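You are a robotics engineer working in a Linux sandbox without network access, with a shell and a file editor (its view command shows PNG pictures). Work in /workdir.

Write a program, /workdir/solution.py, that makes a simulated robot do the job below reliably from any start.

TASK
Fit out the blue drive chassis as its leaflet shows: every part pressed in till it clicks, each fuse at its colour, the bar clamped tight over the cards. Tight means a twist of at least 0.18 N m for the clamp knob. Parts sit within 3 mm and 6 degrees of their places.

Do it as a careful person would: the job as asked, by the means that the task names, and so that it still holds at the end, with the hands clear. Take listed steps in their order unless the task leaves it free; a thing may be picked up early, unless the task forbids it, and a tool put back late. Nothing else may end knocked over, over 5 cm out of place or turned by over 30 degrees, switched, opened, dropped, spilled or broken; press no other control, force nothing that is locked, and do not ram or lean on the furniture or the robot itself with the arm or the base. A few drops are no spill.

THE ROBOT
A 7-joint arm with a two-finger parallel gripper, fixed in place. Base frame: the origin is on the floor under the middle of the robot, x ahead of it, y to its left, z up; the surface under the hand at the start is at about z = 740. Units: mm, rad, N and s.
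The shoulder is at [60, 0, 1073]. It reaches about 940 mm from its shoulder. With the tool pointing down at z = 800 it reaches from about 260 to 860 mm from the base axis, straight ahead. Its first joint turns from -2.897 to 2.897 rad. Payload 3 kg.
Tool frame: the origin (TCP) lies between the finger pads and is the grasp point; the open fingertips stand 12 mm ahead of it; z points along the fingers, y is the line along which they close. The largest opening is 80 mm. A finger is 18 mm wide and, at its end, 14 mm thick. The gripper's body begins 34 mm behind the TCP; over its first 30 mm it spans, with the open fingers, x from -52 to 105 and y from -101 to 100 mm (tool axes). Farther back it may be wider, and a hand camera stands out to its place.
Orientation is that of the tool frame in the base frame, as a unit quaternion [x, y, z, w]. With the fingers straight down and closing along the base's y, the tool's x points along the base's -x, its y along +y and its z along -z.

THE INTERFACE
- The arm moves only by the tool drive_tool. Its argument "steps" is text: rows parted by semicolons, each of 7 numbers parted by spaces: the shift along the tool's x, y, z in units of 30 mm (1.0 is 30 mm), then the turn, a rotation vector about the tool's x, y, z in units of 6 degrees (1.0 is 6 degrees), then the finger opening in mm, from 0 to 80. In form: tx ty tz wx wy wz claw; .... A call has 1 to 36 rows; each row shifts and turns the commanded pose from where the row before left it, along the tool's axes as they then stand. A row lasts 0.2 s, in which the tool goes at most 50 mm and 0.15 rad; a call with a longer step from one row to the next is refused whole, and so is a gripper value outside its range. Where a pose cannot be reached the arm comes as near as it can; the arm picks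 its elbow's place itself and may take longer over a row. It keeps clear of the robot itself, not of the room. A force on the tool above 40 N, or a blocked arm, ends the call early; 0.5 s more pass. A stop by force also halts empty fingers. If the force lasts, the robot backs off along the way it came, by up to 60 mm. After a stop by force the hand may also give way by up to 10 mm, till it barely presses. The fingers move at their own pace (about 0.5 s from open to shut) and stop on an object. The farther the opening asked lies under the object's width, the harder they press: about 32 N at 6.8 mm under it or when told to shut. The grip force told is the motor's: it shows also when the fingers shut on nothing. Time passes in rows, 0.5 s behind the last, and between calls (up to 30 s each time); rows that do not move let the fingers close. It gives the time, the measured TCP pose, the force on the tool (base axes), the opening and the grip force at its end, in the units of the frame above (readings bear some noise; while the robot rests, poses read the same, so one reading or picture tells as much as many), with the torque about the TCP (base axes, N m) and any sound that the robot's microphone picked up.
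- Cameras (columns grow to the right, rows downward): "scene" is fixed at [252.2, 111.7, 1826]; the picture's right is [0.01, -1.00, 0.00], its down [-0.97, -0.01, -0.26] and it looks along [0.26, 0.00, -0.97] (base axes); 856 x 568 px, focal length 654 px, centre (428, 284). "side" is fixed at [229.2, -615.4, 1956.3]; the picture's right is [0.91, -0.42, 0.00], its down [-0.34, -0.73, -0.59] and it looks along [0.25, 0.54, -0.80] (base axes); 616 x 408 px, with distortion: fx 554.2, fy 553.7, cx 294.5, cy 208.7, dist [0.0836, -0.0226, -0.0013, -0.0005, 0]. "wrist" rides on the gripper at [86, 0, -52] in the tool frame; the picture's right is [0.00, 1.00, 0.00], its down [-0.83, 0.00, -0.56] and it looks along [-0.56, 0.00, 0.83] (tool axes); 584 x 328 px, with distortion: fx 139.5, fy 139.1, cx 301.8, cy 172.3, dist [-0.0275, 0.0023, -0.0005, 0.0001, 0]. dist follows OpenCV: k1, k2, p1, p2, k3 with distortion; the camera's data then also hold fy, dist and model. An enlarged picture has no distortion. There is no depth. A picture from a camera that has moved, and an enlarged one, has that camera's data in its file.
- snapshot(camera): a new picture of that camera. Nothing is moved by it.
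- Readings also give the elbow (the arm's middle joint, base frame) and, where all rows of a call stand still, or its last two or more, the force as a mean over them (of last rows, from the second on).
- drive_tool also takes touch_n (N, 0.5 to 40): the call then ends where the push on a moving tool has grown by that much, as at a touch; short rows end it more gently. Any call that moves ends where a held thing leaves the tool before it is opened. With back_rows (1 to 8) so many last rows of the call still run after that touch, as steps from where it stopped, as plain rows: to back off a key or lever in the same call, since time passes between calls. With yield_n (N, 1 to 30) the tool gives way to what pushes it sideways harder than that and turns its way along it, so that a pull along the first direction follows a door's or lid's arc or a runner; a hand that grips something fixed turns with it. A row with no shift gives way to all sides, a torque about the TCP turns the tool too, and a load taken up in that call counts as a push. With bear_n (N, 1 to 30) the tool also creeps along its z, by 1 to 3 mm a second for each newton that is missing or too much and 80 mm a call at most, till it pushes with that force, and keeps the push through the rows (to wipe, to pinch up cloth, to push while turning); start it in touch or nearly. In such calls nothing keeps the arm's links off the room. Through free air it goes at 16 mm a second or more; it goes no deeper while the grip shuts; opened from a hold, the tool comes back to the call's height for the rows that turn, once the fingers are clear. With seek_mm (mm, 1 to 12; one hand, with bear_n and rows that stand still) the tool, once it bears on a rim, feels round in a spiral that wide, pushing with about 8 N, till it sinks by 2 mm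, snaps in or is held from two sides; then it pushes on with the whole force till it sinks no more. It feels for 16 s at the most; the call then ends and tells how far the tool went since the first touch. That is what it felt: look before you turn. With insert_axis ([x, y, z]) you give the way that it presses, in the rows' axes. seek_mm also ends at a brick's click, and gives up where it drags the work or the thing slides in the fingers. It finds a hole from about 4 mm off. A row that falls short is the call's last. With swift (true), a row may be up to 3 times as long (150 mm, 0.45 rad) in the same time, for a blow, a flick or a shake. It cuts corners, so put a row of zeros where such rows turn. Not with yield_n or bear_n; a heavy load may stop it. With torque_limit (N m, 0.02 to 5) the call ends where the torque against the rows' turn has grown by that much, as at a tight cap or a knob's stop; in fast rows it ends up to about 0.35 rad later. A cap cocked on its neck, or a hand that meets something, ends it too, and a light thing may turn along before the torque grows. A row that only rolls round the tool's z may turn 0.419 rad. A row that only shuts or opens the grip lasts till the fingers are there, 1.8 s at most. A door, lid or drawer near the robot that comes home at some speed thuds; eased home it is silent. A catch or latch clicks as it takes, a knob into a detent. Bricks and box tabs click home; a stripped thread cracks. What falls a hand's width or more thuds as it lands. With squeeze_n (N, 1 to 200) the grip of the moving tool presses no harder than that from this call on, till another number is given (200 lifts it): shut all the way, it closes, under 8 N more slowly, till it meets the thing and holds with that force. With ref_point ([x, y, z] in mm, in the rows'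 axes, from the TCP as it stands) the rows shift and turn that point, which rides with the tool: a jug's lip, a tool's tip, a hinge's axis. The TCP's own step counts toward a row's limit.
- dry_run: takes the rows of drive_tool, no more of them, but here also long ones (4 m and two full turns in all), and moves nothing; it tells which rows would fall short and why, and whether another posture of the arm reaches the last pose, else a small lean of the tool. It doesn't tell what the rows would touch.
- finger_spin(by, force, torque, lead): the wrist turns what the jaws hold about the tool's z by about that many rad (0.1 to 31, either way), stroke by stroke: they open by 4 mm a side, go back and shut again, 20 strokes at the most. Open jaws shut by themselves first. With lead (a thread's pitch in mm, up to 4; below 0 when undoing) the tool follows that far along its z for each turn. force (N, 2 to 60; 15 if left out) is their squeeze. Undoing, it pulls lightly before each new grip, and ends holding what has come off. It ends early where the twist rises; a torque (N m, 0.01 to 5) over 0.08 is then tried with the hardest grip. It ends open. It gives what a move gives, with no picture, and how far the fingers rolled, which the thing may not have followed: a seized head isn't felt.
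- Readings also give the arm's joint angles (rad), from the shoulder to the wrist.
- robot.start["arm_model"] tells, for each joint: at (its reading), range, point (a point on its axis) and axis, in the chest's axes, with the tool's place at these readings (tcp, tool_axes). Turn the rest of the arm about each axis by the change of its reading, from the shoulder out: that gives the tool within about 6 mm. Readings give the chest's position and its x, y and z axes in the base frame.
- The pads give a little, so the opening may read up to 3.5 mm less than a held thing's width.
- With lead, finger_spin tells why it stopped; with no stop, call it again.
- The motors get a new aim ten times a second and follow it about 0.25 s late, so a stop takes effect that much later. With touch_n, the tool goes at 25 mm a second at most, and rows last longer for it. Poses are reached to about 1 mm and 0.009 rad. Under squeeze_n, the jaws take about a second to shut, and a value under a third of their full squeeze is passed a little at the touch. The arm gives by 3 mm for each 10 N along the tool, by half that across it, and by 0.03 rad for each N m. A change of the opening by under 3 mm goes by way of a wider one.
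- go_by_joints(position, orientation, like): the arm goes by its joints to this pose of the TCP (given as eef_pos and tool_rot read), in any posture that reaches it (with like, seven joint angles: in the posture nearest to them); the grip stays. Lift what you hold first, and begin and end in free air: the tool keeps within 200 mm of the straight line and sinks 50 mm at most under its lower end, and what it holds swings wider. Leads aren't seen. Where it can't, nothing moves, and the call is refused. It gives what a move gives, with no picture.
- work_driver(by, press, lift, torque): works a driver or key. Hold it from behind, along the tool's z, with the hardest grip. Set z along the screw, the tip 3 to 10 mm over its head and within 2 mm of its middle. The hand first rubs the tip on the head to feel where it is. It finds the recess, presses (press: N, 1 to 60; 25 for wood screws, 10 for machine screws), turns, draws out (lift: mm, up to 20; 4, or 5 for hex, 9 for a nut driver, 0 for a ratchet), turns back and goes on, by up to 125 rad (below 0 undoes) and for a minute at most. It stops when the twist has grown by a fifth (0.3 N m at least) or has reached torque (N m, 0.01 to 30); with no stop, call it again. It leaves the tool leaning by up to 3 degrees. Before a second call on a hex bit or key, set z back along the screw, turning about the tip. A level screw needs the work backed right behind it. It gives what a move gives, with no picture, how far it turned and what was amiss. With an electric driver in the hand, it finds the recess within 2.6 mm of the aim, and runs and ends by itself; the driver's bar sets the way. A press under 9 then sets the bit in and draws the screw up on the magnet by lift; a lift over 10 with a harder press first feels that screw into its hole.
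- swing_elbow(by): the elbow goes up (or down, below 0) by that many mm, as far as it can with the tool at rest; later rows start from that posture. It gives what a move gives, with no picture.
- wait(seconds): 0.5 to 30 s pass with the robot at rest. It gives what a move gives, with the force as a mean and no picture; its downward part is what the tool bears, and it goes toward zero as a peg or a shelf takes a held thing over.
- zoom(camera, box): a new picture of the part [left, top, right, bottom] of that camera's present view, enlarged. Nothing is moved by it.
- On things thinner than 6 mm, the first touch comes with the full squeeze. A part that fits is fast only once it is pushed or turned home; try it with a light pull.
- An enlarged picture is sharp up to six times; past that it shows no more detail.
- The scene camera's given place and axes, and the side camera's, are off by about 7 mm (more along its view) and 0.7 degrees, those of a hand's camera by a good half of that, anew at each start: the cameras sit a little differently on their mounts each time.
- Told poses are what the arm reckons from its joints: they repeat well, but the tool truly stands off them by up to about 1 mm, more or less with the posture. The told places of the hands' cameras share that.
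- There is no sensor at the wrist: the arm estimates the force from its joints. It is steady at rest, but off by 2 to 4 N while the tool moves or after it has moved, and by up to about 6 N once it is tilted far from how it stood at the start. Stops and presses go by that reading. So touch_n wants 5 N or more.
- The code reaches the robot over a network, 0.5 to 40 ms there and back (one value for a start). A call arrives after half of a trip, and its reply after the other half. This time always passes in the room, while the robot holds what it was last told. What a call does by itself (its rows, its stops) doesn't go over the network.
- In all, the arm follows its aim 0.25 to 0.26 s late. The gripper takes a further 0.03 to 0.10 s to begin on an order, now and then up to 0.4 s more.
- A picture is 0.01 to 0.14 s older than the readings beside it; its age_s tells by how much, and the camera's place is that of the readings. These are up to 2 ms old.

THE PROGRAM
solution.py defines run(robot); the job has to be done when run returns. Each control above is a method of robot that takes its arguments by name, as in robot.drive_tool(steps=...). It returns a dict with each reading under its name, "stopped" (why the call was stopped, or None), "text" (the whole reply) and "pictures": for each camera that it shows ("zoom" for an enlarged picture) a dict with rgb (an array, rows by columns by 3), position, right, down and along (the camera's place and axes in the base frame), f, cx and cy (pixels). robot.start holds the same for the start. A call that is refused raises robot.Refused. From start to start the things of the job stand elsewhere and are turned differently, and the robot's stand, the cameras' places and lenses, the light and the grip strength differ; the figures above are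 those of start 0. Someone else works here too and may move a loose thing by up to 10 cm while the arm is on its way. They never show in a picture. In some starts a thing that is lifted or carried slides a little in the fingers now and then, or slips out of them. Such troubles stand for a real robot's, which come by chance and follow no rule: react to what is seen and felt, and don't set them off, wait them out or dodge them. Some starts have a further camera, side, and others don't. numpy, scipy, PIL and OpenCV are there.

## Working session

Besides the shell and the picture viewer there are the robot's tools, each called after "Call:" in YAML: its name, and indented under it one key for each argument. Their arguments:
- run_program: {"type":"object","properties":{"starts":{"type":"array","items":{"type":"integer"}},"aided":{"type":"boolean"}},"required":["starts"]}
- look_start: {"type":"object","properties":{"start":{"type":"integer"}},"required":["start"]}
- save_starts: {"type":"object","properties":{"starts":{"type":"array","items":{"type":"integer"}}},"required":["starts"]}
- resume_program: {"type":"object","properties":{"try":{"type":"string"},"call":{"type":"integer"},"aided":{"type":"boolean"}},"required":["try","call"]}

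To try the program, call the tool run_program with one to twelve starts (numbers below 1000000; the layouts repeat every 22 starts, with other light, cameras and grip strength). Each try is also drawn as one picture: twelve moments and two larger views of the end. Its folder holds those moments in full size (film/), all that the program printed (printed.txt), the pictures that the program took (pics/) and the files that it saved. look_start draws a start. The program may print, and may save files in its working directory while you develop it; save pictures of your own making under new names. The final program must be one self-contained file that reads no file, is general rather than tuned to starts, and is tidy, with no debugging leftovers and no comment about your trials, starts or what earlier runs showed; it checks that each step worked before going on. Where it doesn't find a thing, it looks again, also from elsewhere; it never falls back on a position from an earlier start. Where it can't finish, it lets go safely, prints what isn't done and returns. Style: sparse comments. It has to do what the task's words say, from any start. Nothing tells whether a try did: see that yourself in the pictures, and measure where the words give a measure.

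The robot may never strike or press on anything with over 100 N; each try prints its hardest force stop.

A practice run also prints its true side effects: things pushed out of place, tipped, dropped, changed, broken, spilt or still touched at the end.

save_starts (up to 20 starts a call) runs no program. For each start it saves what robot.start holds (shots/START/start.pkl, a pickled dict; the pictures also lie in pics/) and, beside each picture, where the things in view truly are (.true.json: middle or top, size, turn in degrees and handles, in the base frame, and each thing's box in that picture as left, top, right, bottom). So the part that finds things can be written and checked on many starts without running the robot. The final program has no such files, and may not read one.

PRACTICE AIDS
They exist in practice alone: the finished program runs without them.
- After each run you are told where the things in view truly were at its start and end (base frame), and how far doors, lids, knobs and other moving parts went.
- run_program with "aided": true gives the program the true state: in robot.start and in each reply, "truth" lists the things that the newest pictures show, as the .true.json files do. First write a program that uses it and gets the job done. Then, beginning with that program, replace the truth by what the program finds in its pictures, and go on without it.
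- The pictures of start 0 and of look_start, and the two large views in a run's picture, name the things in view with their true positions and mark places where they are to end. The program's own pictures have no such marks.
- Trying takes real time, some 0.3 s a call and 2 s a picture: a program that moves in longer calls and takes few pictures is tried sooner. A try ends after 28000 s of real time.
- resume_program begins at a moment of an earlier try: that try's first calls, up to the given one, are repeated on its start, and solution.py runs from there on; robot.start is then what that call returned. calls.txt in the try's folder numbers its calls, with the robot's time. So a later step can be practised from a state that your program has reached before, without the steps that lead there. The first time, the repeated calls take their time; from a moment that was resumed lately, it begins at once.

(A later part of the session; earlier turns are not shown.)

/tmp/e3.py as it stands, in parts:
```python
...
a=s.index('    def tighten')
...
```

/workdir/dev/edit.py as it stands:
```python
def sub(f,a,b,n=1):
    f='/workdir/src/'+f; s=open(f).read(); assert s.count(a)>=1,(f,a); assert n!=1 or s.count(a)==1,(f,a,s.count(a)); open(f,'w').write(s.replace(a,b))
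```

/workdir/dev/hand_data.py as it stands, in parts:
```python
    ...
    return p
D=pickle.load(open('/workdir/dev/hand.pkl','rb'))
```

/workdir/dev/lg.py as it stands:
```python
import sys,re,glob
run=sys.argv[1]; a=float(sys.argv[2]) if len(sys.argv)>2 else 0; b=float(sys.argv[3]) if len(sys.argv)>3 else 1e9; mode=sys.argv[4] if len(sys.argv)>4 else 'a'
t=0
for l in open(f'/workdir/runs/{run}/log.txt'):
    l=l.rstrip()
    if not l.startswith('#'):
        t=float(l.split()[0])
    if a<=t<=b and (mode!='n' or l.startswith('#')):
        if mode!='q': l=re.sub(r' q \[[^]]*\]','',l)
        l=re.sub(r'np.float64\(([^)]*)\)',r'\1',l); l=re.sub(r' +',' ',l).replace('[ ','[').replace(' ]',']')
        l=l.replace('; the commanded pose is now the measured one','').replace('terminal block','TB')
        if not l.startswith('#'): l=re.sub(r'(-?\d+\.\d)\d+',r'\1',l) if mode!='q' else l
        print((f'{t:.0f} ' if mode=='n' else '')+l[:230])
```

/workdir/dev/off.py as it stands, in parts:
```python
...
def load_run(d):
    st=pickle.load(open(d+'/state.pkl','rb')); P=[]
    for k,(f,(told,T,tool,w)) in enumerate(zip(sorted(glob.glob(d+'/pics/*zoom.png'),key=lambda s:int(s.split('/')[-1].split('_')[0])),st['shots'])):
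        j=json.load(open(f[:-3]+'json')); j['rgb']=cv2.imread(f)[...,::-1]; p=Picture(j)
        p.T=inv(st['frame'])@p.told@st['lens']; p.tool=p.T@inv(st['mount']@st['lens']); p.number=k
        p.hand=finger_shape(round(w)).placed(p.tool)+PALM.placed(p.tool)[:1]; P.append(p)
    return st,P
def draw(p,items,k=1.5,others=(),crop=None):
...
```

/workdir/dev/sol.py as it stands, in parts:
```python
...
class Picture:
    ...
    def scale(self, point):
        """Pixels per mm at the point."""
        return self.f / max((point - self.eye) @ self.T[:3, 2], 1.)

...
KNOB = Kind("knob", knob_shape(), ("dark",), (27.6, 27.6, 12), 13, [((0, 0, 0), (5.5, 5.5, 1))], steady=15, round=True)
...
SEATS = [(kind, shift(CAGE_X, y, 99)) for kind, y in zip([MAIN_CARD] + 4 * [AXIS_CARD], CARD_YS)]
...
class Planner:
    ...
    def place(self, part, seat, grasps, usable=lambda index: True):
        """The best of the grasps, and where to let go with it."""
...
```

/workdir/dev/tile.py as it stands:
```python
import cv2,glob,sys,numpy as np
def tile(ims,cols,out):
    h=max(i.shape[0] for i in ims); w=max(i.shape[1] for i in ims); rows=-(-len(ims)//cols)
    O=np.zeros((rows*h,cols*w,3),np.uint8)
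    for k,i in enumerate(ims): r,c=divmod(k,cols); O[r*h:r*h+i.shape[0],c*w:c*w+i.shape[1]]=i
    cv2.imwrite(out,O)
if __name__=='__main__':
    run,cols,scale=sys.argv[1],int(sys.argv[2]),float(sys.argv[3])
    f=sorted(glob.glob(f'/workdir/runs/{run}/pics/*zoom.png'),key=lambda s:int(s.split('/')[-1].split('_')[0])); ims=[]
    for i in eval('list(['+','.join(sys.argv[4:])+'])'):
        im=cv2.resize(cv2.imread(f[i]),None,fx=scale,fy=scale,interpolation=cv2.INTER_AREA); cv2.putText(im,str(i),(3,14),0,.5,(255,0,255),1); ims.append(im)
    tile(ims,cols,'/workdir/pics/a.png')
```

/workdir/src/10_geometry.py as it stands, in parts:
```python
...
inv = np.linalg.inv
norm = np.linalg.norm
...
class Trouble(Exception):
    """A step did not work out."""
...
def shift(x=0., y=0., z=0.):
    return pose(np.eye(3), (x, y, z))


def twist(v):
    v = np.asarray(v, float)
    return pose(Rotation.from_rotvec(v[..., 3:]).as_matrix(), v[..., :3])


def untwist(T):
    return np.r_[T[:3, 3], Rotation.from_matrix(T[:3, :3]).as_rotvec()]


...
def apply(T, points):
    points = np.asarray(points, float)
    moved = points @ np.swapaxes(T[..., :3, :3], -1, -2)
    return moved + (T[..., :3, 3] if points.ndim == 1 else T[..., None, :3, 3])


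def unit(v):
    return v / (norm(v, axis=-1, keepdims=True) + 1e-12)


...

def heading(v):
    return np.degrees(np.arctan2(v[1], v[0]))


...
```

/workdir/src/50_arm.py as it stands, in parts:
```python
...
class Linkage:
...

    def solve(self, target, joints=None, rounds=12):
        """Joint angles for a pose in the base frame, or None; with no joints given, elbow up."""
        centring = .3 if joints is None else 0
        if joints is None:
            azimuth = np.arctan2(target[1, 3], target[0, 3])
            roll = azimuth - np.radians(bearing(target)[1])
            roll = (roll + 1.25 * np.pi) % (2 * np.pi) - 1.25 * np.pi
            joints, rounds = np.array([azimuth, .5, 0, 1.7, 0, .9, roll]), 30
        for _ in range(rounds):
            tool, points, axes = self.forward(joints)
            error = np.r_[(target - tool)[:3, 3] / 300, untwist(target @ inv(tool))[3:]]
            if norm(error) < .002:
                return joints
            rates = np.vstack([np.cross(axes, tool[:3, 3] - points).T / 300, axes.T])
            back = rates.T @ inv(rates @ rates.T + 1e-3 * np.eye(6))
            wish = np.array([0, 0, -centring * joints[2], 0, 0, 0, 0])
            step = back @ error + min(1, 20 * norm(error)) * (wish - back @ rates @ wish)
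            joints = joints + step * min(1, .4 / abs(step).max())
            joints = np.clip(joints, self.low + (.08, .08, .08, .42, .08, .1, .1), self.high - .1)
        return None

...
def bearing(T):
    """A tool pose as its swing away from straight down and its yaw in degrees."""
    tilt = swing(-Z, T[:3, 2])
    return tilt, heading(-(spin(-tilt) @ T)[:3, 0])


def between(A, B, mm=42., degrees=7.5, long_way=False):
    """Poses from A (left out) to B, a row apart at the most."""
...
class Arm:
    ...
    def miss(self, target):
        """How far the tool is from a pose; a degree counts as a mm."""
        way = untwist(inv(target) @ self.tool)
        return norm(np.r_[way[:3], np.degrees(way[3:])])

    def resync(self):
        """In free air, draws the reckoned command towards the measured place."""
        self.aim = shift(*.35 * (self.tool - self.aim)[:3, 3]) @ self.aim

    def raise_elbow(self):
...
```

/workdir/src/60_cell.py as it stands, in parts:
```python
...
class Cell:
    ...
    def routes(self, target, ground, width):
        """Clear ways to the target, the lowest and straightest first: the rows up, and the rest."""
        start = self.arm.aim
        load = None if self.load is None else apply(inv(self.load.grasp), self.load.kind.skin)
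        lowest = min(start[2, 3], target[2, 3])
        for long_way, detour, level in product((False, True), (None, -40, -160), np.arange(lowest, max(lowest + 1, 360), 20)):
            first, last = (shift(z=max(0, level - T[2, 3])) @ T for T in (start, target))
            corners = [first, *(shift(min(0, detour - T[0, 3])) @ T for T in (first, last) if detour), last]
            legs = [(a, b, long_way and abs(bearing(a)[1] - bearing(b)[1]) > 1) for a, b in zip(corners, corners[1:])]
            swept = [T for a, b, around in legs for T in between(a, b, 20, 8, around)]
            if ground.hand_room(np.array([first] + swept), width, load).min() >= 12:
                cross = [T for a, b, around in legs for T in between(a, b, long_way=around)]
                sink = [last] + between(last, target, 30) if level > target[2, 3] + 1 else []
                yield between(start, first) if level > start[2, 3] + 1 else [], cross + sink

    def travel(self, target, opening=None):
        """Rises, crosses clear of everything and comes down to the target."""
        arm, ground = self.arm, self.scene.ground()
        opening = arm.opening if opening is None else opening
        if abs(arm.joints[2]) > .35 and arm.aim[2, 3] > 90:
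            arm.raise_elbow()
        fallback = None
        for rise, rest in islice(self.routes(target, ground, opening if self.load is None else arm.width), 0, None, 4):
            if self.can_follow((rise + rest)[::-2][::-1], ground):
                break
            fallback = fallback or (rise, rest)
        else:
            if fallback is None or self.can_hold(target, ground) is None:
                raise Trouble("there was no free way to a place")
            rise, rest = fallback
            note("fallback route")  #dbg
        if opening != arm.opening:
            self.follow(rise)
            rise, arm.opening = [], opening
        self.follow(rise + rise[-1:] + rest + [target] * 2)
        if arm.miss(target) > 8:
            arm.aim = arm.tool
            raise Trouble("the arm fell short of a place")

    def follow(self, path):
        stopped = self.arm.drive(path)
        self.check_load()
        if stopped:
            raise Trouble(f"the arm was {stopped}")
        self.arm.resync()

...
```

```bash
cd /workdir; cp -r src dev/src_before_branch; cat > /tmp/e1.py <<'EOF'
import sys; sys.path.insert(0,'/workdir/dev')
from edit import sub
sub('50_arm.py','''    def solve(self, target, joints=None, rounds=12):
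        """Joint angles for a pose in the base frame, or None; with no joints given, elbow up."""
        centring = .3 if joints is None else 0
        if joints is None:
            azimuth = np.arctan2(target[1, 3], target[0, 3])
            roll = azimuth - np.radians(bearing(target)[1])
            roll = (roll + 1.25 * np.pi) % (2 * np.pi) - 1.25 * np.pi
            joints, rounds = np.array([azimuth, .5, 0, 1.7, 0, .9, roll]), 30
''','''    def elbow_up(self, target):
        """Rough joint angles for a pose in the base frame."""
        azimuth, middle = np.arctan2(target[1, 3], target[0, 3]), (self.low[6] + self.high[6]) / 2
        roll = middle + wrap(azimuth - np.radians(bearing(target)[1]) - middle)
        return np.array([azimuth, .5, 0, 1.7, 0, .9, roll])

    def must_unwind(self, joints, start, target):
        """Whether the short way round from start to target would run the last joint into its stop."""
        first, last = self.elbow_up(start), self.elbow_up(target)
        yaw = wrap(np.radians(bearing(target)[1] - bearing(start)[1]))
        return abs(joints[6] + last[0] - first[0] - yaw - last[6]) > np.pi

    def solve(self, target, joints=None, rounds=12):
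        """Joint angles for a pose in the base frame, or None; with no joints given, elbow up."""
        centring = .3 if joints is None else 0
        if joints is None:
            joints, rounds = self.elbow_up(target), 30
''')
sub('10_geometry.py','''def heading(v):''','''def wrap(angle):
    return (angle + np.pi) % (2 * np.pi) - np.pi


def heading(v):''')
sub('50_arm.py','''        """In free air, draws the reckoned command towards the measured place."""
        self.aim = shift(*.35 * (self.tool - self.aim)[:3, 3]) @ self.aim
''','''        """In free air, draws the reckoned command towards the measured pose, allowing for friction."""
        way = untwist(inv(self.aim) @ self.tool)
        self.aim = self.aim @ twist(np.r_[.35 * way[:3], unit(way[3:]) * max(0, norm(way[3:]) - .009)])
''')
sub('60_cell.py','''        start = self.arm.aim
        load = None if self.load is None else apply(inv(self.load.grasp), self.load.kind.skin)
        lowest = min(start[2, 3], target[2, 3])
        for long_way, detour, level in product((False, True), (None, -40, -160), np.arange(lowest, max(lowest + 1, 360), 20)):
''','''        arm, start = self.arm, self.arm.aim
        load = None if self.load is None else apply(inv(self.load.grasp), self.load.kind.skin)
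        lowest, long_way = min(start[2, 3], target[2, 3]), arm.linkage.must_unwind(arm.joints, arm.frame @ start, arm.frame @ target)
        for detour, level in product((None, -40, -160), np.arange(lowest, max(lowest + 1, 360), 20)):
''')
sub('60_cell.py','''        if arm.miss(target) > 8:
            arm.aim = arm.tool
            raise Trouble("the arm fell short of a place")
''','''        if 4 < arm.miss(target) < 20:
            arm.aim = arm.tool
            self.follow(between(arm.aim, target) + [target] * 2)
        if arm.miss(target) > 8:
            arm.aim = arm.tool
            raise Trouble("the arm fell short of a place")
''')
EOF
python3 /tmp/e1.py; ./build.sh dev; cd dev; sed -n 1,60p t_stock.py; ls scene*.pkl | wc -l; (timeout 560 python3 t_plan.py "range(0,22)" 2>&1 | cut -c1-260)
```

```text
2347 solution.py
from off import *
import sys,re
from multiprocessing import Pool
class Fake:
    class Refused(Exception): pass
    def __init__(s,k): s.start=pickle.load(open(f'/workdir/shots/{k}/start.pkl','rb'))
def cell_of(s,st):
    c=Cell(Fake(s)); c.arm.set_frame(st['frame'], st['lens']); return c
def one(s):
    st,P=load_run(run_dir(s,'01[123]')); c=cell_of(s,st); LOG.clear(); t=time.time()
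    f=Finder(c); c.scene.pictures=P[:15]; f.survey=lambda:None
    def views(point,count=3,*a):
        keep=c.scene.pictures; c.scene.pictures=P; v=c.scene.views(point,count); c.scene.pictures=keep; return v
    c.views=views
    f.take_stock()
    sc=c.scene; pickle.dump(dict(fix={k:v[1] for k,v in sc.fixtures.items()},parts=[(p.kind.name,p.T,p.merit) for p in sc.parts],clutter=sc.clutter[::4,::4]),open(f'scene{s}.pkl','wb'))
    open(f'scene{s}.log','w').write('\n'.join(LOG))
    miss=[k.name for k in SMALL_PARTS+CARDS+[BAR] if f.missing(k)]
    bad=[]
    for n,cc,yaw,tilt in truth_of(st):
        n={'clamp knob':'knob','retaining bar':'bar'}.get(n,n)
        d=[norm(apply(p.T,(p.kind.shape.corners.min(0)+p.kind.shape.corners.max(0))/2)-cc) for p in sc.parts if p.kind.name==n]
        if min(d+[999])>(7 if 'axis' in n else 3.5): bad.append((n,round(min(d+[999]),1)))
    return f"{s} t{time.time()-t:.0f} miss {miss} bad {bad} ex {sum('examine' in l for l in LOG)} merits {' '.join('%.0f'%(p.merit*100) for p in sc.parts)}"
if __name__=='__main__':
    for r in Pool(2).imap(one,eval(sys.argv[1])): print(r,flush=True)
22
0 t81
   main card: [4.4 Y t2 o16->home t0]
   axis card: [3.2 Y t5 o17->home t5]
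   axis card: [0.5 Y t0 o24->home t0]
   axis card: [4.1 Y t6 o17->home t5]
   axis card: [0.9 Y t2 o24->home t0]
   yellow fuse: [0.1 Y t1 o21->home t0]
   green fuse: [25.9 X t35 o40->up13@-24,-241 t42][ -37. -375. 5.][-0.01 1. 0.01] [0.0 Y t5 o21->home t5]
   orange fuse: [0.1 Y t5 o21->home t5]
   relay: [0.1 Y t1 o40->home t0]
   relay: turn [37.6 Y t10 o40->up90@-307,-290 t10][ 122. -227. 13.][ 1. -0.01 -0. ] [13.6 Y t30 o40->up6@-321,-290 t54] [0.0 Y t0 o40->home t0]
   terminal block: [0.1 Y t0 o25->home t0]
   terminal block: [0.3 Y t5 o25->home t5]
   terminal block: [2.6 Y t5 o25->home t5]
   terminal block: [0.3 Y t1 o25->home t0]
   bar: [0.8 Y t2 o32->home t0]
   knob: [0.3 Y t4 o40->home t5]
   knob: [0.1 Y t2 o40->home t0]
1 t64
   main card: [4.9 Y t5 o16->home t5]
   axis card: [4.2 Y t0 o17->home t0]
   axis card: [4.4 Y t2 o24->home t0]
   yellow fuse: [21.1 X t6 o35->up9@-1,-275 t56][ -35. -162. 9.][-0. 0.95 0.33] [0.0 Y t0 o21->home t0]
   orange fuse: [20.9 X t25 o41->up9@-1,-275 t56][-224. -36. 5.][ 0.01 1. -0.04] [0.0 Y t5 o21->home t5]
2 t56
   main card: [6.4 X t13 o52->home t10]
   axis card: [4.4 X t2 o52->home t0]
   axis card: [9.7 X t18 o52->home t15][-28. 304. 81.][0. 0.04 1. ]
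   axis card: [15.1 X t33 o52->up0@-46,219 t30][-21. 333. 80.][0. 0.05 1. ] [0.2 Y t0 o24->home t0]
   green fuse: turn [26.2 X t29 o46->up9@-25,-244 t51][-189. -360. 6.][-0.01 1. 0.01] [0.0 Y t5 o21->home t5]
   relay: [12.3 Y t30 o40->home t30][ 219. -322. 22.][-0.01 0.01 1. ]
   terminal block: [13.1 Y t20 o24->home t20][ -33. -171. 19.][-0.01 -0.01 1. ]
   terminal block: turn [35.2 Y t40 o39->up2@-280,-120 t38][ 229. -265. 18.][ 0.01 -0. 1. ] [0.0 Y t0 o25->home t0]
3 t71
   main card: [4.6 Y t2 o16->home t0]
   axis card: [4.4 X t2 o52->home t0]
   green fuse: turn [35.5 X t1 o41->up90@-229,-300 t0][ -76. -375. 5.][0. 1. 0.01] [25.5 X t50 o41->up13@-24,-203 t27] [0.0 Y t5 o21->home t5]
   orange fuse: turn [38.6 X t5 o40->up90@-240,-199 t5][ -65. -168. 5.][ 0. -1. -0.03] [25.5 X t50 o41->up13@-24,-203 t27] [0.0 Y t5 o21->home t5]
   relay: [15.2 X t26 o40->up0@-240,-300 t25][ 133. -395. 22.][0. 0.02 1. ] [0.0 Y t0 o40->home t0]
   knob: turn [31.4 Y t35 o41->up8@-219,230 t28][132. 310. 11.][-0. -0. 1.] [0.0 Y t0 o40->home t0]
4 t61
   main card: [4.4 Y t0 o16->home t0]
   axis card: [4.8 X t7 o52->home t5]
   axis card: [4.4 Y t15 o24->home t15]
   orange fuse: turn [24.9 X t25 o44->up13@-24,-280 t52][-163. -157. 4.][-0. 1. 0.] [0.0 Y t5 o21->home t5]
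   terminal block: turn [29.8 Y t31 o17->up5@-241,-180 t55][ 29. -172. 16.][ 1. -0. -0.01] [0.0 Y t0 o25->home t0]
5 t50
   main card: [4.9 X t6 o52->home t5]
   axis card: [5.5 X t7 o52->home t5]
   axis card: [7.9 X t17 o52->home t15]
   green fuse: turn [37.9 X t0 o44->up90@-330,1 t0][-228. -172. 4.][0.03 1. 0.01] [22.3 X t40 o41->up13@-25,-281 t37] [0.0 Y t5 o21->home t5]
   orange fuse: turn NONE [(array([ -69., -167., 6.]), array([ 0.02, -1. , 0. ]))]
   terminal block: [6.1 X t15 o43->home t15]
6 t68
   main card: [4.4 Y t1 o16->home t0]
   green fuse: turn [41.7 X t15 o43->up90@-320,-289 t15][ -23. -391. 5.][-0. 1. -0.05] [22.8 X t40 o41->up9@-14,-255 t41] [0.0 Y t5 o21->home t5]
   relay: [13.8 X t25 o39->up0@-320,-240 t25][ 168. -258. 22.][-0.01 -0. 1. ] [0.0 Y t0 o40->home t0]
   terminal block: [7.0 X t21 o43->home t20]
   knob: [12.6 X t25 o40->home t25][107. 291. 11.][0. 0. 1.]
7 t66
   main card: [4.7 X t2 o52->home t0]
   orange fuse: turn [37.3 X t1 o40->up96@-299,-300 t6][ -68. -169. 6.][ 0.02 -1. 0. ] [20.3 X t45 o41->up9@-24,-243 t36] [0.0 Y t5 o21->home t5]
   relay: [13.6 X t15 o40->up0@-310,-300 t15][ 135. -312. 23.][0. 0. 1.] [0.0 Y t0 o40->home t0]
   knob: [15.4 Y t39 o40->up0@-230,140 t40][143. 278. 11.][-0.01 0. 1. ] [0.0 Y t0 o40->home t0]
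8 t51
   main card: [4.4 Y t0 o16->home t0]
   green fuse: turn [32.1 X t25 o48->up13@-13,-271 t52][ -81. -386. 5.][-0.01 -1. 0.01] [0.0 Y t5 o21->home t5]
9 t64
   main card: [5.0 Y t10 o16->home t10]
   axis card: [4.5 Y t10 o16->home t10]
   axis card: [7.6 X t17 o52->home t15]
   axis card: [8.6 Y t25 o24->home t25][-95. 318. 81.][-0. 0.04 1. ]
   green fuse: [21.2 X t26 o41->up13@-24,-279 t52][-214. -341. 5.][-0.01 -1. -0.01] [0.0 Y t5 o21->home t5]
   relay: turn [19.3 Y t41 o48->up0@-250,-300 t40][ 174. -316. 24.][-0.01 -0. 1. ] [0.0 Y t0 o40->home t0]
   terminal block: [11.5 Y t25 o25->up0@-250,-300 t25][ 118. -349. 20.][-0. -0.03 1. ] [0.0 Y t0 o25->home t0]
10 t57
   main card: [4.4 Y t1 o16->home t0]
   orange fuse: [23.4 X t26 o37->up9@-36,-283 t56][-175. -216. 4.][ 0.01 1. -0.02] [0.0 Y t5 o21->home t5]
   knob: [12.4 Y t25 o40->home t25][ 79. 220. 10.][-0.02 -0.01 1. ]
11 t60
   main card: [5.0 Y t5 o16->home t5]
   axis card: [4.1 Y t5 o17->home t5]
   orange fuse: turn [44.0 X t2 o40->up90@-320,-109 t0][-118. -168. 4.][ 0.01 1. -0.03] [21.6 X t45 o41->up9@-37,-244 t36] [0.0 Y t5 o21->home t5]
   relay: [24.3 X t55 o40->up6@-261,-170 t49][ 194. -270. 22.][0. 0. 1.] [0.0 Y t0 o40->home t0]
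12 t71
   main card: [5.8 Y t5 o16->home t5]
   axis card: [4.2 Y t5 o17->home t5]
   axis card: [6.8 Y t10 o16->home t10]
   axis card: [5.2 Y t15 o24->home t15]
   yellow fuse: turn [33.2 X t26 o40->up13@-24,-327 t52][-150. -244. 6.][-0.01 1. -0.02] [0.0 Y t0 o21->home t0]
   green fuse: turn [35.7 X t9 o41->up96@-229,-300 t4][-195. -299. 7.][ 0. 1. -0.01] [24.3 X t50 o41->up13@-24,-327 t27] [0.0 Y t5 o21->home t5]
   orange fuse: turn [26.9 X t26 o44->up13@-24,-327 t52][-154. -194. 6.][-0.02 -1. -0.01] [0.0 Y t5 o21->home t5]
   terminal block: turn [13.5 X t29 o45->home t15][ 68. -180. 17.][0. 0.69 0.72]
13 t53
   main card: [4.4 Y t2 o16->home t0]
   axis card: [4.4 Y t2 o17->home t0]
   axis card: [4.4 Y t2 o16->home t0]
   terminal block: turn [46.8 X t25 o48->up90@-258,-305 t25][ 79. -372. 5.][0.01 1. 0. ] [22.2 X t30 o43->up5@-251,-300 t55] [0.0 Y t0 o25->home t0]
14 t76
   main card: [4.4 Y t0 o16->home t0]
   green fuse: [22.3 X t26 o41->up9@-25,-281 t56][-190. -395. 4.][ 0. -1. -0.01] [0.0 Y t5 o21->home t5]
   orange fuse: turn [38.1 X t0 o40->up90@-320,21 t0][-228. -169. 5.][ 0. -1. 0.01] [21.6 X t45 o41->up9@-25,-243 t36] [0.0 Y t5 o21->home t5]
   relay: [13.1 X t9 o39->up0@-300,20 t30][ 22. -173. 25.][-0. 0.36 0.93] [0.0 Y t0 o40->home t0]
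   terminal block: [8.3 Y t10 o25->home t10][ 139. -262. 18.][-0.01 -0.01 1. ]
   terminal block: [12.2 X t14 o35->home t15][ -68. -165. 19.][ 0.01 -0.01 1. ]
15 t60
   main card: [4.4 Y t0 o16->home t0]
   green fuse: turn [37.5 X t1 o40->up90@-279,-260 t0][-155. -395. 4.][0.01 1. 0.01] [21.5 X t25 o41->up13@-23,-279 t52] [0.0 Y t5 o21->home t5]
   relay: [5.1 Y t11 o40->home t10]
   relay: turn [23.7 X t51 o50->up0@-290,-260 t50][ 177. -309. 21.][ 0. -0.01 1. ] [0.0 Y t0 o40->home t0]
   terminal block: [7.7 Y t10 o21->home t10]
```

Call:
run_program:
  starts: [27,34,42]

```text
start 27: the program ran to its end; ended at 1947 s after 1154 calls; force stops 6, the hardest at 44 N; side effects: none; picture: runs/019_start27/film.png
truly, at the start (base frame, mm): retaining bar middle [563.0, 292.0, 756.0], turned -90.0 degrees; main card middle [632.0, 551.0, 788.0], turned -120.0 degrees; axis card middle [661.0, 600.0, 788.0], turned -120.0 degrees; axis card middle [601.0, 496.0, 788.0], turned -120.0 degrees; axis card middle [646.0, 574.0, 788.0], turned -120.0 degrees; axis card middle [616.0, 522.0, 788.0], turned -120.0 degrees; yellow fuse middle [610.0, 10.0, 763.0], turned -90.0 degrees; green fuse middle [481.0, 96.0, 744.0], turned -134.0 degrees; orange fuse middle [643.0, 103.0, 744.0], turned 10.0 degrees; relay middle [861.0, -95.0, 758.0], turned 117.0 degrees; relay middle [751.0, -89.0, 758.0], turned 124.0 degrees; terminal block middle [469.0, 176.0, 754.0], turned 110.0 degrees; terminal block middle [844.0, 21.0, 754.0], turned -122.0 degrees; terminal block middle [424.0, 33.0, 754.0], turned 158.0 degrees; terminal block middle [472.0, 17.0, 754.0], turned -174.0 degrees; clamp knob middle [466.0, 382.0, 748.0], turned -134.0 degrees
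truly, at the end (base frame, mm): retaining bar middle [750.0, 274.0, 844.0], turned -90.0 degrees; main card middle [750.0, 339.0, 798.0], turned -90.0 degrees; axis card middle [750.0, 209.0, 797.0], turned -90.0 degrees; axis card middle [751.0, 273.0, 798.0], turned -90.0 degrees; axis card middle [750.0, 240.0, 797.0], turned -90.0 degrees; axis card middle [750.0, 305.0, 797.0], turned -90.0 degrees; yellow fuse middle [653.0, 400.0, 770.0], turned -90.0 degrees; green fuse middle [651.0, 373.0, 769.0], turned -90.0 degrees; orange fuse middle [651.0, 346.0, 769.0], turned -90.0 degrees; relay middle [652.0, 264.0, 772.0], turned 90.0 degrees; relay middle [652.0, 308.0, 771.0], turned 90.0 degrees; terminal block middle [652.0, 146.0, 768.0], turned -89.0 degrees; terminal block middle [652.0, 200.0, 768.0], turned -91.0 degrees; terminal block middle [652.0, 227.0, 768.0], turned -89.0 degrees; terminal block middle [652.0, 173.0, 768.0], turned 91.0 degrees; clamp knob middle [750.0, 163.0, 856.0], turned -17.0 degrees
At 361 s the axis card slipped out of the fingers.
At 1114 s the terminal block did not go in.
At 1228 s the terminal block did not go in.
The chassis is fitted out.
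cpu 245 MB 1654

start 34: the program ran to its end; ended at 1579 s after 947 calls; force stops 6, the hardest at 44 N; side effects: none; picture: runs/019_start34/film.png
truly, at the start (base frame, mm): retaining bar middle [521.0, 209.0, 756.0], turned -99.0 degrees; main card middle [732.0, 463.0, 788.0], turned -85.0 degrees; axis card middle [727.0, 520.0, 788.0], turned -85.0 degrees; axis card middle [737.0, 400.0, 788.0], turned -85.0 degrees; axis card middle [729.0, 490.0, 788.0], turned -85.0 degrees; axis card middle [735.0, 430.0, 788.0], turned -85.0 degrees; yellow fuse middle [561.0, -73.0, 744.0], turned -168.0 degrees; green fuse middle [519.0, -126.0, 744.0], turned 163.0 degrees; orange fuse middle [559.0, -18.0, 744.0], turned -179.0 degrees; relay middle [857.0, -99.0, 758.0], turned -89.0 degrees; relay middle [800.0, -194.0, 758.0], turned 110.0 degrees; terminal block middle [424.0, 74.0, 754.0], turned -29.0 degrees; terminal block middle [777.0, -2.0, 752.0], turned 90.0 degrees; terminal block middle [654.0, -207.0, 754.0], turned -144.0 degrees; terminal block middle [490.0, 22.0, 754.0], turned 44.0 degrees; clamp knob middle [538.0, 461.0, 748.0], turned -169.0 degrees
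truly, at the end (base frame, mm): retaining bar middle [750.0, 174.0, 844.0], turned -90.0 degrees; main card middle [750.0, 239.0, 798.0], turned -90.0 degrees; axis card middle [750.0, 108.0, 797.0], turned -90.0 degrees; axis card middle [751.0, 173.0, 798.0], turned -90.0 degrees; axis card middle [750.0, 141.0, 797.0], turned -90.0 degrees; axis card middle [750.0, 205.0, 798.0], turned -90.0 degrees; yellow fuse middle [652.0, 300.0, 770.0], turned -90.0 degrees; green fuse middle [652.0, 273.0, 769.0], turned 90.0 degrees; orange fuse middle [652.0, 246.0, 770.0], turned -90.0 degrees; relay middle [653.0, 163.0, 772.0], turned -90.0 degrees; relay middle [652.0, 208.0, 772.0], turned 90.0 degrees; terminal block middle [652.0, 127.0, 768.0], turned -90.0 degrees; terminal block middle [652.0, 46.0, 768.0], turned 89.0 degrees; terminal block middle [652.0, 73.0, 768.0], turned -90.0 degrees; terminal block middle [652.0, 100.0, 768.0], turned 90.0 degrees; clamp knob middle [750.0, 63.0, 856.0], turned 83.0 degrees
At 387 s the yellow fuse slipped out of the fingers.
At 528 s the green fuse slipped out of the fingers.
At 843 s the arm was stopped in row 10: the force on the tool passed its limit at 40 N (the readings are from after the stop); the commanded pose is now the measured one.
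At 850 s the arm was stopped in row 31: the force on the tool passed its limit at 40 N (the readings are from after the stop); the commanded pose is now the measured one.
At 858 s the arm was stopped in row 31: the force on the tool passed its limit at 40 N (the readings are from after the stop); the commanded pose is now the measured one.
At 866 s the arm was stopped in row 31: the force on the tool passed its limit at 40 N (the readings are from after the stop); the commanded pose is now the measured one.
At 874 s the arm was stopped in row 31: the force on the tool passed its limit at 40 N (the readings are from after the stop); the commanded pose is now the measured one.
At 882 s the arm was stopped in row 32: the force on the tool passed its limit at 44 N (the readings are from after the stop); the commanded pose is now the measured one.
At 911 s the terminal block did not sit in the fingers as expected.
The chassis is fitted out.
cpu 175 MB 1583

start 42: the program ran to its end; ended at 2262 s after 1389 calls; force stops 11, the hardest at 40 N; side effects: none; picture: runs/019_start42/film.png
truly, at the start (base frame, mm): retaining bar middle [561.0, 79.0, 756.0], turned -86.0 degrees; main card middle [618.0, 321.0, 788.0], turned -74.0 degrees; axis card middle [602.0, 376.0, 788.0], turned -74.0 degrees; axis card middle [635.0, 261.0, 788.0], turned -74.0 degrees; axis card middle [610.0, 347.0, 788.0], turned -74.0 degrees; axis card middle [627.0, 290.0, 788.0], turned -74.0 degrees; yellow fuse middle [540.0, -195.0, 744.0], turned 22.0 degrees; green fuse middle [610.0, -236.0, 763.0], turned -90.0 degrees; orange fuse middle [610.0, -92.0, 744.0], turned -170.0 degrees; relay middle [728.0, -97.0, 762.0], turned -49.0 degrees; relay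 middle [582.0, -296.0, 758.0], turned -151.0 degrees; terminal block middle [469.0, -194.0, 754.0], turned 88.0 degrees; terminal block middle [869.0, -197.0, 754.0], turned -50.0 degrees; terminal block middle [755.0, -298.0, 746.0], turned 116.0 degrees; terminal block middle [698.0, -297.0, 754.0], turned 174.0 degrees; clamp knob middle [755.0, 296.0, 748.0], turned 146.0 degrees
truly, at the end (base frame, mm): retaining bar middle [750.0, 76.0, 844.0], turned 90.0 degrees; main card middle [750.0, 140.0, 797.0], turned -90.0 degrees; axis card middle [751.0, 9.0, 798.0], turned -90.0 degrees; axis card middle [750.0, 105.0, 797.0], turned -90.0 degrees; axis card middle [750.0, 73.0, 797.0], turned -90.0 degrees; axis card middle [751.0, 41.0, 798.0], turned -90.0 degrees; yellow fuse middle [652.0, 200.0, 769.0], turned 90.0 degrees; green fuse middle [653.0, 173.0, 770.0], turned 90.0 degrees; orange fuse middle [652.0, 146.0, 769.0], turned -90.0 degrees; relay middle [653.0, 64.0, 772.0], turned -90.0 degrees; relay middle [651.0, 109.0, 772.0], turned 90.0 degrees; terminal block middle [652.0, 27.0, 769.0], turned -90.0 degrees; terminal block middle [652.0, 0.0, 768.0], turned 90.0 degrees; terminal block middle [652.0, -54.0, 768.0], turned 90.0 degrees; terminal block middle [652.0, -27.0, 769.0], turned -90.0 degrees; clamp knob middle [750.0, 187.0, 856.0], turned 153.0 degrees
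At 506 s the orange fuse slipped out of the fingers.
At 672 s the fingers did not get hold of the relay.
At 692 s the fingers did not get hold of the relay.
At 714 s the fingers did not get hold of the relay.
At 738 s the relay did not sit in the fingers as expected.
At 917 s the arm was stopped at the end of its reach.
At 936 s the arm was stopped at the end of its reach.
At 986 s the terminal block slipped out of the fingers.
At 1076 s the terminal block did not sit in the fingers as expected.
At 1502 s the knob slipped out of the fingers.
At 1527 s the knob slipped out of the fingers.
At 1550 s the knob slipped out of the fingers.
At 1578 s the knob slipped out of the fingers.
At 1602 s the arm was stopped in row 5: the force on the tool passed its limit at 40 N (the readings are from after the stop); the commanded pose is now the measured one.
At 1628 s the arm was stopped in row 4: the force on the tool passed its limit at 40 N (the readings are from after the stop); the commanded pose is now the measured one.
At 1663 s the knob slipped out of the fingers.
At 1694 s the arm was stopped in row 5: the force on the tool passed its limit at 40 N (the readings are from after the stop); the commanded pose is now the measured one.
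At 1723 s the knob slipped out of the fingers.
At 1747 s the arm was stopped in row 5: the force on the tool passed its limit at 40 N (the readings are from after the stop); the commanded pose is now the measured one.
At 1773 s the arm was stopped in row 5: the force on the tool passed its limit at 40 N (the readings are from after the stop); the commanded pose is now the measured one.
At 1800 s the arm was stopped in row 4: the force on the tool passed its limit at 40 N (the readings are from after the stop); the commanded pose is now the measured one.
At 1826 s the knob slipped out of the fingers.
At 1848 s the knob slipped out of the fingers.
At 2115 s the knob slipped out of the fingers.
At 2146 s the arm was stopped in row 5: the force on the tool passed its limit at 40 N (the readings are from after the stop); the commanded pose is now the measured one.
At 2205 s the arm was stopped in row 4: the force on the tool passed its limit at 40 N (the readings are from after the stop); the commanded pose is now the measured one.
The chassis is fitted out.
cpu 285 MB 1823
```

View /workdir/runs/019_start42/film.png

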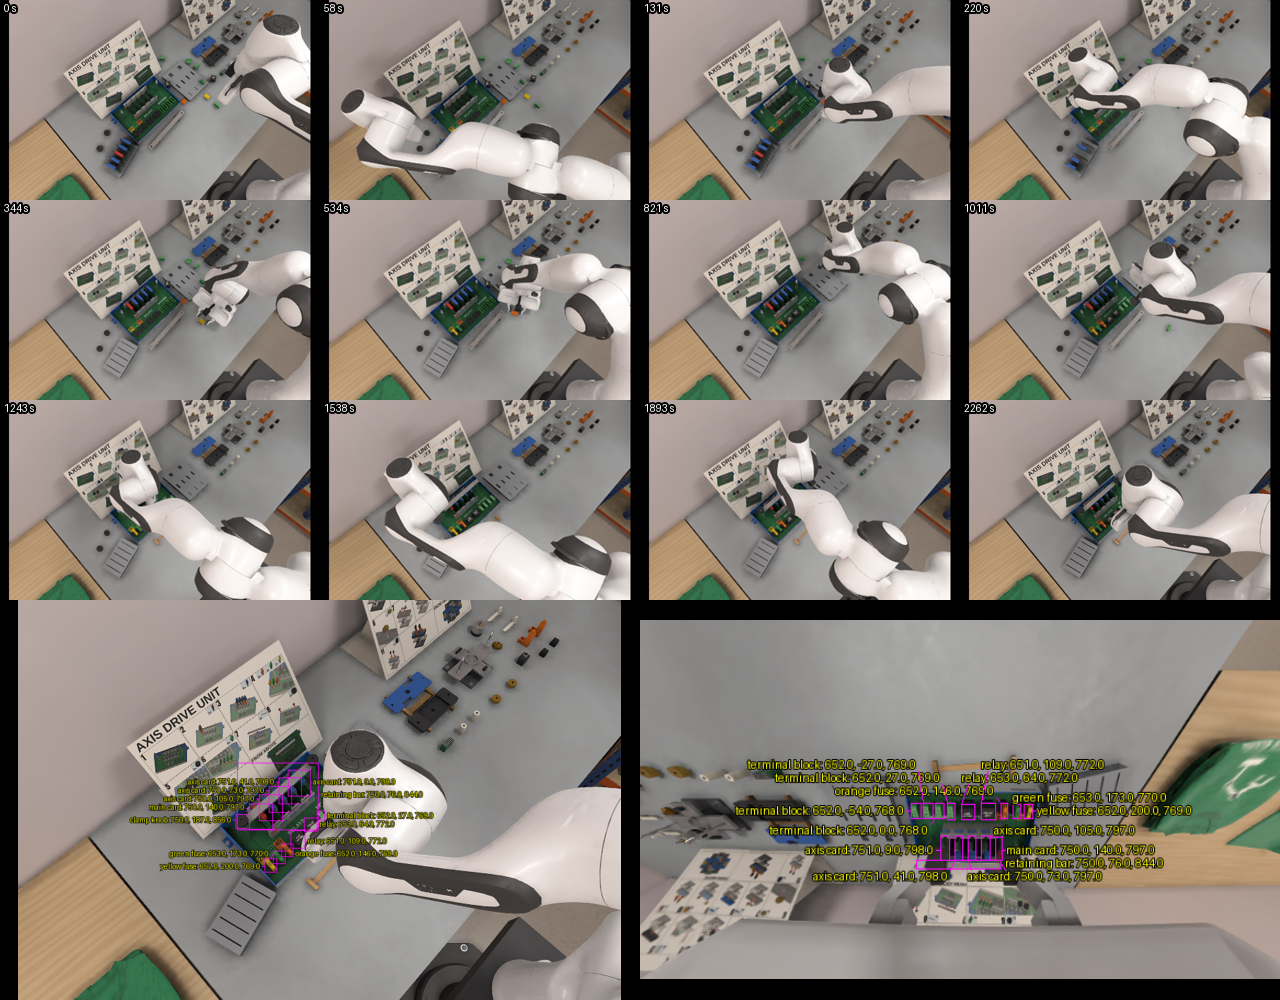

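```bash
cd /workdir; python3 dev/lg.py 019_start42 1400 3000 n | grep -v "found\|examine\|spots\|chassis\|stroke \[" | cut -c1-190 | head -150
```

```text
1482 # seen 213 knob [0.09 0.16 -0.58 -0.02 -0. 0.01] 0.17
1492 # confirm knob [41.5 112.2 119.3] 0.86
1492 # plan knob [40.69 111.72 116.61] cost 0.32 home True tilt 0.9 opening 38.6 [-1.24 3.8 -1.]
1497 # sight 217 knob [-0.8 0.21 -0.06 0.61 0.13 -0.14] 82 0.82
1502 # TROUBLE the knob slipped out of the fingers
1512 # confirm knob [42.2 113.52 132.5] 0.06
1512 # plan knob [40.49 111.77 115.7] cost 0.42 home True tilt 0.21 opening 38.6 [1.24 -3.8 -0.]
1522 # sight 221 knob [0.66 0.09 -0.07 0.03 0.11 -0.2] 82 0.94
1527 # TROUBLE the knob slipped out of the fingers
1538 # confirm knob [43.13 112.53 132.45] -0.08
1538 # plan knob [41.05 111.82 115.82] cost 0.24 home True tilt 0.26 opening 39.6 [1.24 -3.8 -0.]
1545 # sight 225 knob [-1.07 -0.23 0.06 0.04 0.02 0.12] 82 0.9
1550 # TROUBLE the knob slipped out of the fingers
1560 # confirm knob [41.49 112.01 132.52] 0.04
1560 # plan knob [40.61 111.67 115.97] cost 0.44 home True tilt 0.88 opening 39.6 [-4. 0. -0.]
1569 # sight 229 knob [0.18 -0.65 -0.08 0.32 0.1 0.08] 82 0.92
1578 # TROUBLE the knob slipped out of the fingers
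1589 # confirm knob [43.03 110.45 132.49] -0.08
1589 # plan knob [41.04 111.83 115.93] cost 0.42 home True tilt 0.29 opening 38.6 [-1.24 3.8 0.]
1598 # sight 233 knob [0.07 0.24 0.01 0.18 0.14 -0.04] 82 0.88
1602 # TROUBLE the arm was stopped in row 5: the force on the tool passed its limit at 40 N (the readings are from after the stop)
1602 # deliver 9.03 False [-240. 170. 17.] 0.0 0.18
1605 # deliver 9.03 False [-240. 170. 17.] 0.0 0.18
1617 # confirm knob [39.28 110.86 132.49] 0.02
1617 # plan knob [41. 111.91 115.96] cost 0.42 home True tilt 0.21 opening 38.6 [4. 0. 0.]
1624 # sight 237 knob [-0.16 -0.77 -0.03 0.01 0.05 -0.11] 82 0.85
1628 # TROUBLE the arm was stopped in row 4: the force on the tool passed its limit at 40 N (the readings are from after the stop)
1628 # deliver 9.0 False [-240. 170. 17.] 0.0 0.01
1630 # fallback route
1631 # deliver 9.0 False [-240. 170. 17.] 0.0 0.01
1632 # fallback route
1644 # confirm knob [39.73 112.26 132.46] 0.09
1644 # plan knob [40.63 111.62 115.97] cost 0.26 home True tilt 0.21 opening 39.6 [-4. 0. -0.]
1648 # fallback route
1658 # sight 241 knob [0.28 0.87 -0. -0.03 0.29 -0.09] 82 0.94
1663 # TROUBLE the knob slipped out of the fingers
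1680 # confirm knob [42.11 113.44 132.49] 0.04
1680 # plan knob [40.72 111.7 115.86] cost 0.43 home True tilt 0.44 opening 38.6 [-1.24 -3.8 -0.]
1689 # sight 245 knob [0.46 0.05 -0.06 0.23 0.04 -0.4] 82 0.93
1694 # TROUBLE the arm was stopped in row 5: the force on the tool passed its limit at 40 N (the readings are from after the stop)
1694 # deliver 9.1 False [-240. 170. 17.] 0.0 0.16
1707 # confirm knob [40.54 113.61 132.44] -0.07
1707 # plan knob [41.11 111.79 115.98] cost 0.49 home True tilt 0.36 opening 38.6 [-3.24 2.35 0.]
1718 # sight 249 knob [-0.02 0.84 -0.02 0.21 0.21 0.12] 82 0.92
1723 # TROUBLE the knob slipped out of the fingers
1734 # confirm knob [40.76 114.14 132.43] -0.06
1734 # plan knob [40.97 111.72 116.23] cost 2.29 home True tilt 0.13 opening 38.6 [2.47 7.61 -1.]
1742 # sight 253 knob [0.04 -0.29 -0.15 -0.12 0.09 -0.61] 82 0.93
1747 # TROUBLE the arm was stopped in row 5: the force on the tool passed its limit at 40 N (the readings are from after the stop)
1747 # deliver 9.03 False [-240. 170. 17.] 0.0 0.33
1760 # confirm knob [42.01 116.08 119.53] 0.01
1760 # plan knob [41.13 111.83 115.76] cost 2.59 home True tilt 0.04 opening 38.6 [8. 0. 0.]
1766 # sight 257 knob [-0.6 -0.22 -0.13 0.02 0.14 0.05] 82 0.88
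1773 # TROUBLE the arm was stopped in row 5: the force on the tool passed its limit at 40 N (the readings are from after the stop)
1773 # deliver 9.0 False [-240. 170. 17.] 0.0 0.09
1774 # fallback route
1787 # confirm knob [40.27 113.85 132.44] -0.07
1787 # plan knob [41.05 111.81 115.79] cost 2.6 home True tilt 0.18 opening 38.6 [2.47 -7.61 -0.]
1795 # sight 261 knob [-0.87 -0.51 0.09 0.07 -0.09 -0.01] 82 0.82
1800 # TROUBLE the arm was stopped in row 4: the force on the tool passed its limit at 40 N (the readings are from after the stop)
1800 # deliver 9.03 False [-240. 170. 17.] 0.0 0.03
1801 # fallback route
1803 # deliver 9.03 False [-240. 170. 17.] 0.0 0.03
1804 # fallback route
1814 # confirm knob [40.16 110.19 132.51] 0.01
1814 # plan knob [40.57 111.66 115.55] cost 2.98 home True tilt 0.05 opening 38.6 [-8. 0. 1.]
1822 # sight 265 knob [0.06 -0.51 0.05 0.03 -0.16 -0.01] 82 0.88
1826 # TROUBLE the knob slipped out of the fingers
1836 # confirm knob [41.2 110.83 132.45] -0.04
1836 # plan knob [40.54 111.62 115.92] cost 2.98 home True tilt 0.12 opening 38.6 [-2.47 7.61 1.]
1843 # sight 269 knob [-0.27 0.05 -0.04 0.16 -0.01 -0.08] 82 0.94
1848 # TROUBLE the knob slipped out of the fingers
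1858 # confirm knob [41.6 112.18 132.48] 0.06
1858 # plan knob [10.93 292.91 10.84] cost 0.08 home True tilt 0.4 opening 39.6 [-0. -0. -3.]
1870 # sight 273 knob [-0.95 -2.52 0. 0.08 -0.12 0.02] 82 0.61
1875 # in hand 274 knob [0.13 0. 1.3 0.39 1.62 0.] merit 0.66 moved 1.74
1875 # deliver -0.05 True [41.5 -112.2 125.3] 0.0 1.83
1880 # in hand 275 knob [0. 0.07 -0.02 0.07 0.31 -0.01] merit 0.75 moved 0.13
1886 # pushed to 11.44 False
1891 # sought to 4.91 False
1893 # seen 276 knob [-0.34 -0.37 2.3 -0.08 -0.25 0.1] 0.83
1893 # stroke plan 0 156 72 0.42
2089 # seen 277 knob [0.01 0.09 -0.49 0.02 -0.02 -0.01] 0.14
2091 # fallback route
2101 # confirm knob [41.5 -112.2 119.3] 0.81
2101 # plan knob [40.28 -112.23 116.26] cost 0.27 home True tilt 0.5 opening 39.6 [-2. 0. 0.]
2110 # sight 281 knob [0.01 -0.48 0.04 0.13 0.05 -0.16] 82 0.85
2115 # TROUBLE the knob slipped out of the fingers
2117 # fallback route
2124 # fallback route
2127 # confirm knob [41.94 -112.77 132.5] -0.0
2127 # plan knob [40.72 -112.55 116.66] cost 0.09 home True tilt 0.51 opening 39.6 [4. 0. -1.]
2140 # sight 285 knob [-1.25 0.86 0.07 -0.16 -0.08 -0.62] 82 0.65
2146 # TROUBLE the arm was stopped in row 5: the force on the tool passed its limit at 40 N (the readings are from after the stop)
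2146 # deliver 9.0 False [-230. -170. 17.] 0.0 0.25
2156 # confirm knob [38.75 -113.48 119.54] 0.8
2156 # stroke plan 0 156 72 0.42
2187 # seen 289 knob [-0.43 0.02 -0.72 0.1 0.07 0.02] 0.62
2187 # DONE knob 280.77
2187 # plan knob [40.68 111.61 116.01] cost 2.8 home True tilt 0.87 opening 38.6 [8. 0. 0.]
2201 # sight 290 knob [-1.6 0.58 0.1 0.05 -0.29 -0.26] 82 0.67
2205 # TROUBLE the arm was stopped in row 4: the force on the tool passed its limit at 40 N (the readings are from after the stop)
2205 # deliver 9.3 False [-240. 170. 17.] 0.0 0.01
2206 # deliver 9.3 False [-240. 170. 17.] 0.0 0.01
2230 # confirm knob [39.07 111.02 118.83] 0.84
2230 # stroke plan 0 156 96 0.42
2258 # seen 294 knob [-0.51 -0.13 -0.52 -0.16 -0.06 -0.08] 0.7
2258 # DONE knob 284.55
```

```bash
cd /workdir/dev; cat > v_k.py <<'EOF'
from off import *
import sys
st,P=load_run('/workdir/runs/019_start42')
ims=[]
for k,seat in ((213,SEATS[-2][1]),(277,SEATS[-1][1]),(289,SEATS[-1][1]),(294,SEATS[-2][1]),(214,SEATS[-2][1]),(215,SEATS[-2][1]),(216,SEATS[-2][1]),(217,SEATS[-2][1])):
    p=P[k]; print(k,p.eye,p.scale(seat[:3,3]))
    ims.append(draw(p,[(KNOB.shape,seat)],k=2.2 if k in(214,215,216) else 1.3,crop=(apply(seat,KNOB.middle),150)))
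cv2.imwrite('/workdir/pics/a.png',np.vstack([np.hstack(ims[:4]),np.hstack(ims[4:])]))
EOF
python3 v_k.py; cd ..; python3 dev/lg.py 019_start42 1470 1503 a | cut -c1-220
```

```text
213 [ -0.9  185.2  202.46] 4.288067301219568
277 [ 32.31 -28.4  202.44] 4.296868054290367
289 [ 31.43 -28.33 203.63] 4.252883149264769
294 [ -0.54 184.58 203.25] 4.290105902077344
214 [ 47.1  108.85 352.01] 2.859022379272072
215 [-66.22 172.27 315.55] 2.5120166978435887
216 [102.4  217.68 316.37] 2.4955353155616833
217 [ 22.63 199.38 207.45] 4.038543000884359
1472.0 [41.3 112.1 122.3] tilt [-0.1 -0.1] yaw 95.6 err [-0.1 -0.0 -1.9] F [0.2, 0.0, -1.1] Tz 0.1 w 37.5 0.1
1476.2 [41.8 109.8 121.9] tilt [-0.3 -0.0] yaw -30.8 err [0.3 -2.3 -1.6] F [1.3, -6.2, 0.9] Tz 0.2 w 28.3 22.6
1477.3 [41.4 109.1 121.9] tilt [-0.4 -0.1] yaw -46.2 err [-0.0 -3.0 -1.5] F [-3.1, -5.6, -0.5] Tz 0.0 w 26.5 23.2
1478.4 [40.3 109.5 121.7] tilt [-0.1 0.0] yaw -60.3 err [-1.1 -2.6 -1.6] F [-4.9, -7.4, 0.5] Tz 0.4 w 27.8 23.2
# stroke [28.3, 26.5, 27.8] [0.14, -0.01, 0.46] None
1480.4 [40.3 109.5 121.7] tilt [-0.1 0.0] yaw -60.3 err [-1.1 -2.6 -1.6] F [0.1, -0.7, -1.3] Tz 0.1 w 36.8 0.1
1481.7 [41.0 112.2 145.7] tilt [-0.1 0.0] yaw -60.8 err [-0.4 0.0 -1.5] F [0.8, -1.7, -0.6] Tz 0.0 w 36.8 0.1
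# seen 213 knob [0.09 0.16 -0.58 -0.02 -0. 0.01] 0.17
1483.8 [41.2 112.5 146.0] tilt [-0.2 -0.0] yaw -60.7 err [-0.2 0.3 -1.2] F [1.0, -1.2, -0.5] Tz 0.1 w 36.8 0.0 out of reach, approached as far as the arm can: row 1
1485.8 [90.1 36.5 294.9] tilt [0.1 -0.2] yaw -60.3 err [-0.7 -0.8 -1.5] F [0.6, -0.1, -1.2] Tz 0.1 w 79.8 0.0
1487.3 [90.1 36.6 294.7] tilt [0.1 -0.2] yaw -60.3 err [-0.4 -0.4 -1.2] F [0.5, -0.2, -1.3] Tz 0.1 w 79.8 0.0 out of reach, approached as far as the arm can: row 1
1489.1 [-23.9 99.7 258.6] tilt [0. -0.0] yaw -60.5 err [-0.0 0.2 -1.5] F [0.1, 0.0, -1.7] Tz 0.1 w 79.8 0.0
1490.4 [-23.4 99.6 258.8] tilt [0. -0.0] yaw -60.5 err [0.4 0.0 -0.8] F [0.3, -0.2, -1.1] Tz 0.1 w 79.8 0.0 out of reach, approached as far as the arm can: row 1
1492.2 [103.1 133.2 259.4] tilt [-0.1 0.0] yaw -90.7 err [0.2 -0.5 -0.6] F [0.2, -0.3, -0.7] Tz 0.1 w 79.8 0.1
# confirm knob [41.5 112.2 119.3] 0.86
# found knob [40.69 111.72 116.61] up [0. -0.02 1.] yaw -6.79 merit 0.86
# plan knob [40.69 111.72 116.61] cost 0.32 home True tilt 0.9 opening 38.6 [-1.24 3.8 -1.]
1495.3 [102.8 133.6 259.8] tilt [-0.1 -0.1] yaw -90.5 err [-0.1 0.0 -0.0] F [0.0, 0.0, -1.5] Tz 0.1 w 79.8 0.0 out of reach, approached as far as the arm can: row 1
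1497.1 [39.9 116.1 151.5] tilt [-0.8 -0.1] yaw -79.2 err [-0.0 0.4 -0.4] F [0.6, 0.2, -0.5] Tz 0.1 w 38.2 0.0
# sight 217 knob [-0.8 0.21 -0.06 0.61 0.13 -0.14] 82 0.82
1498.0 [39.1 116.3 137.3] tilt [-0.0 -0.1] yaw -79.1 err [-0.0 0.2 -0.7] F [0.8, 0.2, -0.2] Tz 0.1 w 38.2 0.0
1499.3 [39.2 116.2 121.0] tilt [-0.1 -0.0] yaw -79.3 err [0.1 0.1 -0.4] F [0.3, -0.2, -0.7] Tz 0.1 w 38.2 0.0
1500.4 [38.5 115.7 121.3] tilt [-0.2 0.0] yaw -79.3 err [-0.5 -0.3 -0.2] F [-1.3, -1.4, -1.2] Tz 0.1 w 28.1 22.9
1502.1 [41.4 117.2 151.6] tilt [0.1 -0.6] yaw -79.1 err [2.2 1.1 5.1] F [0.7, -1.4, -1.6] Tz 0.1 w 0.0 17.9 stopped in row 6: the held thing left the tool
# TROUBLE the knob slipped out of the fingers
```

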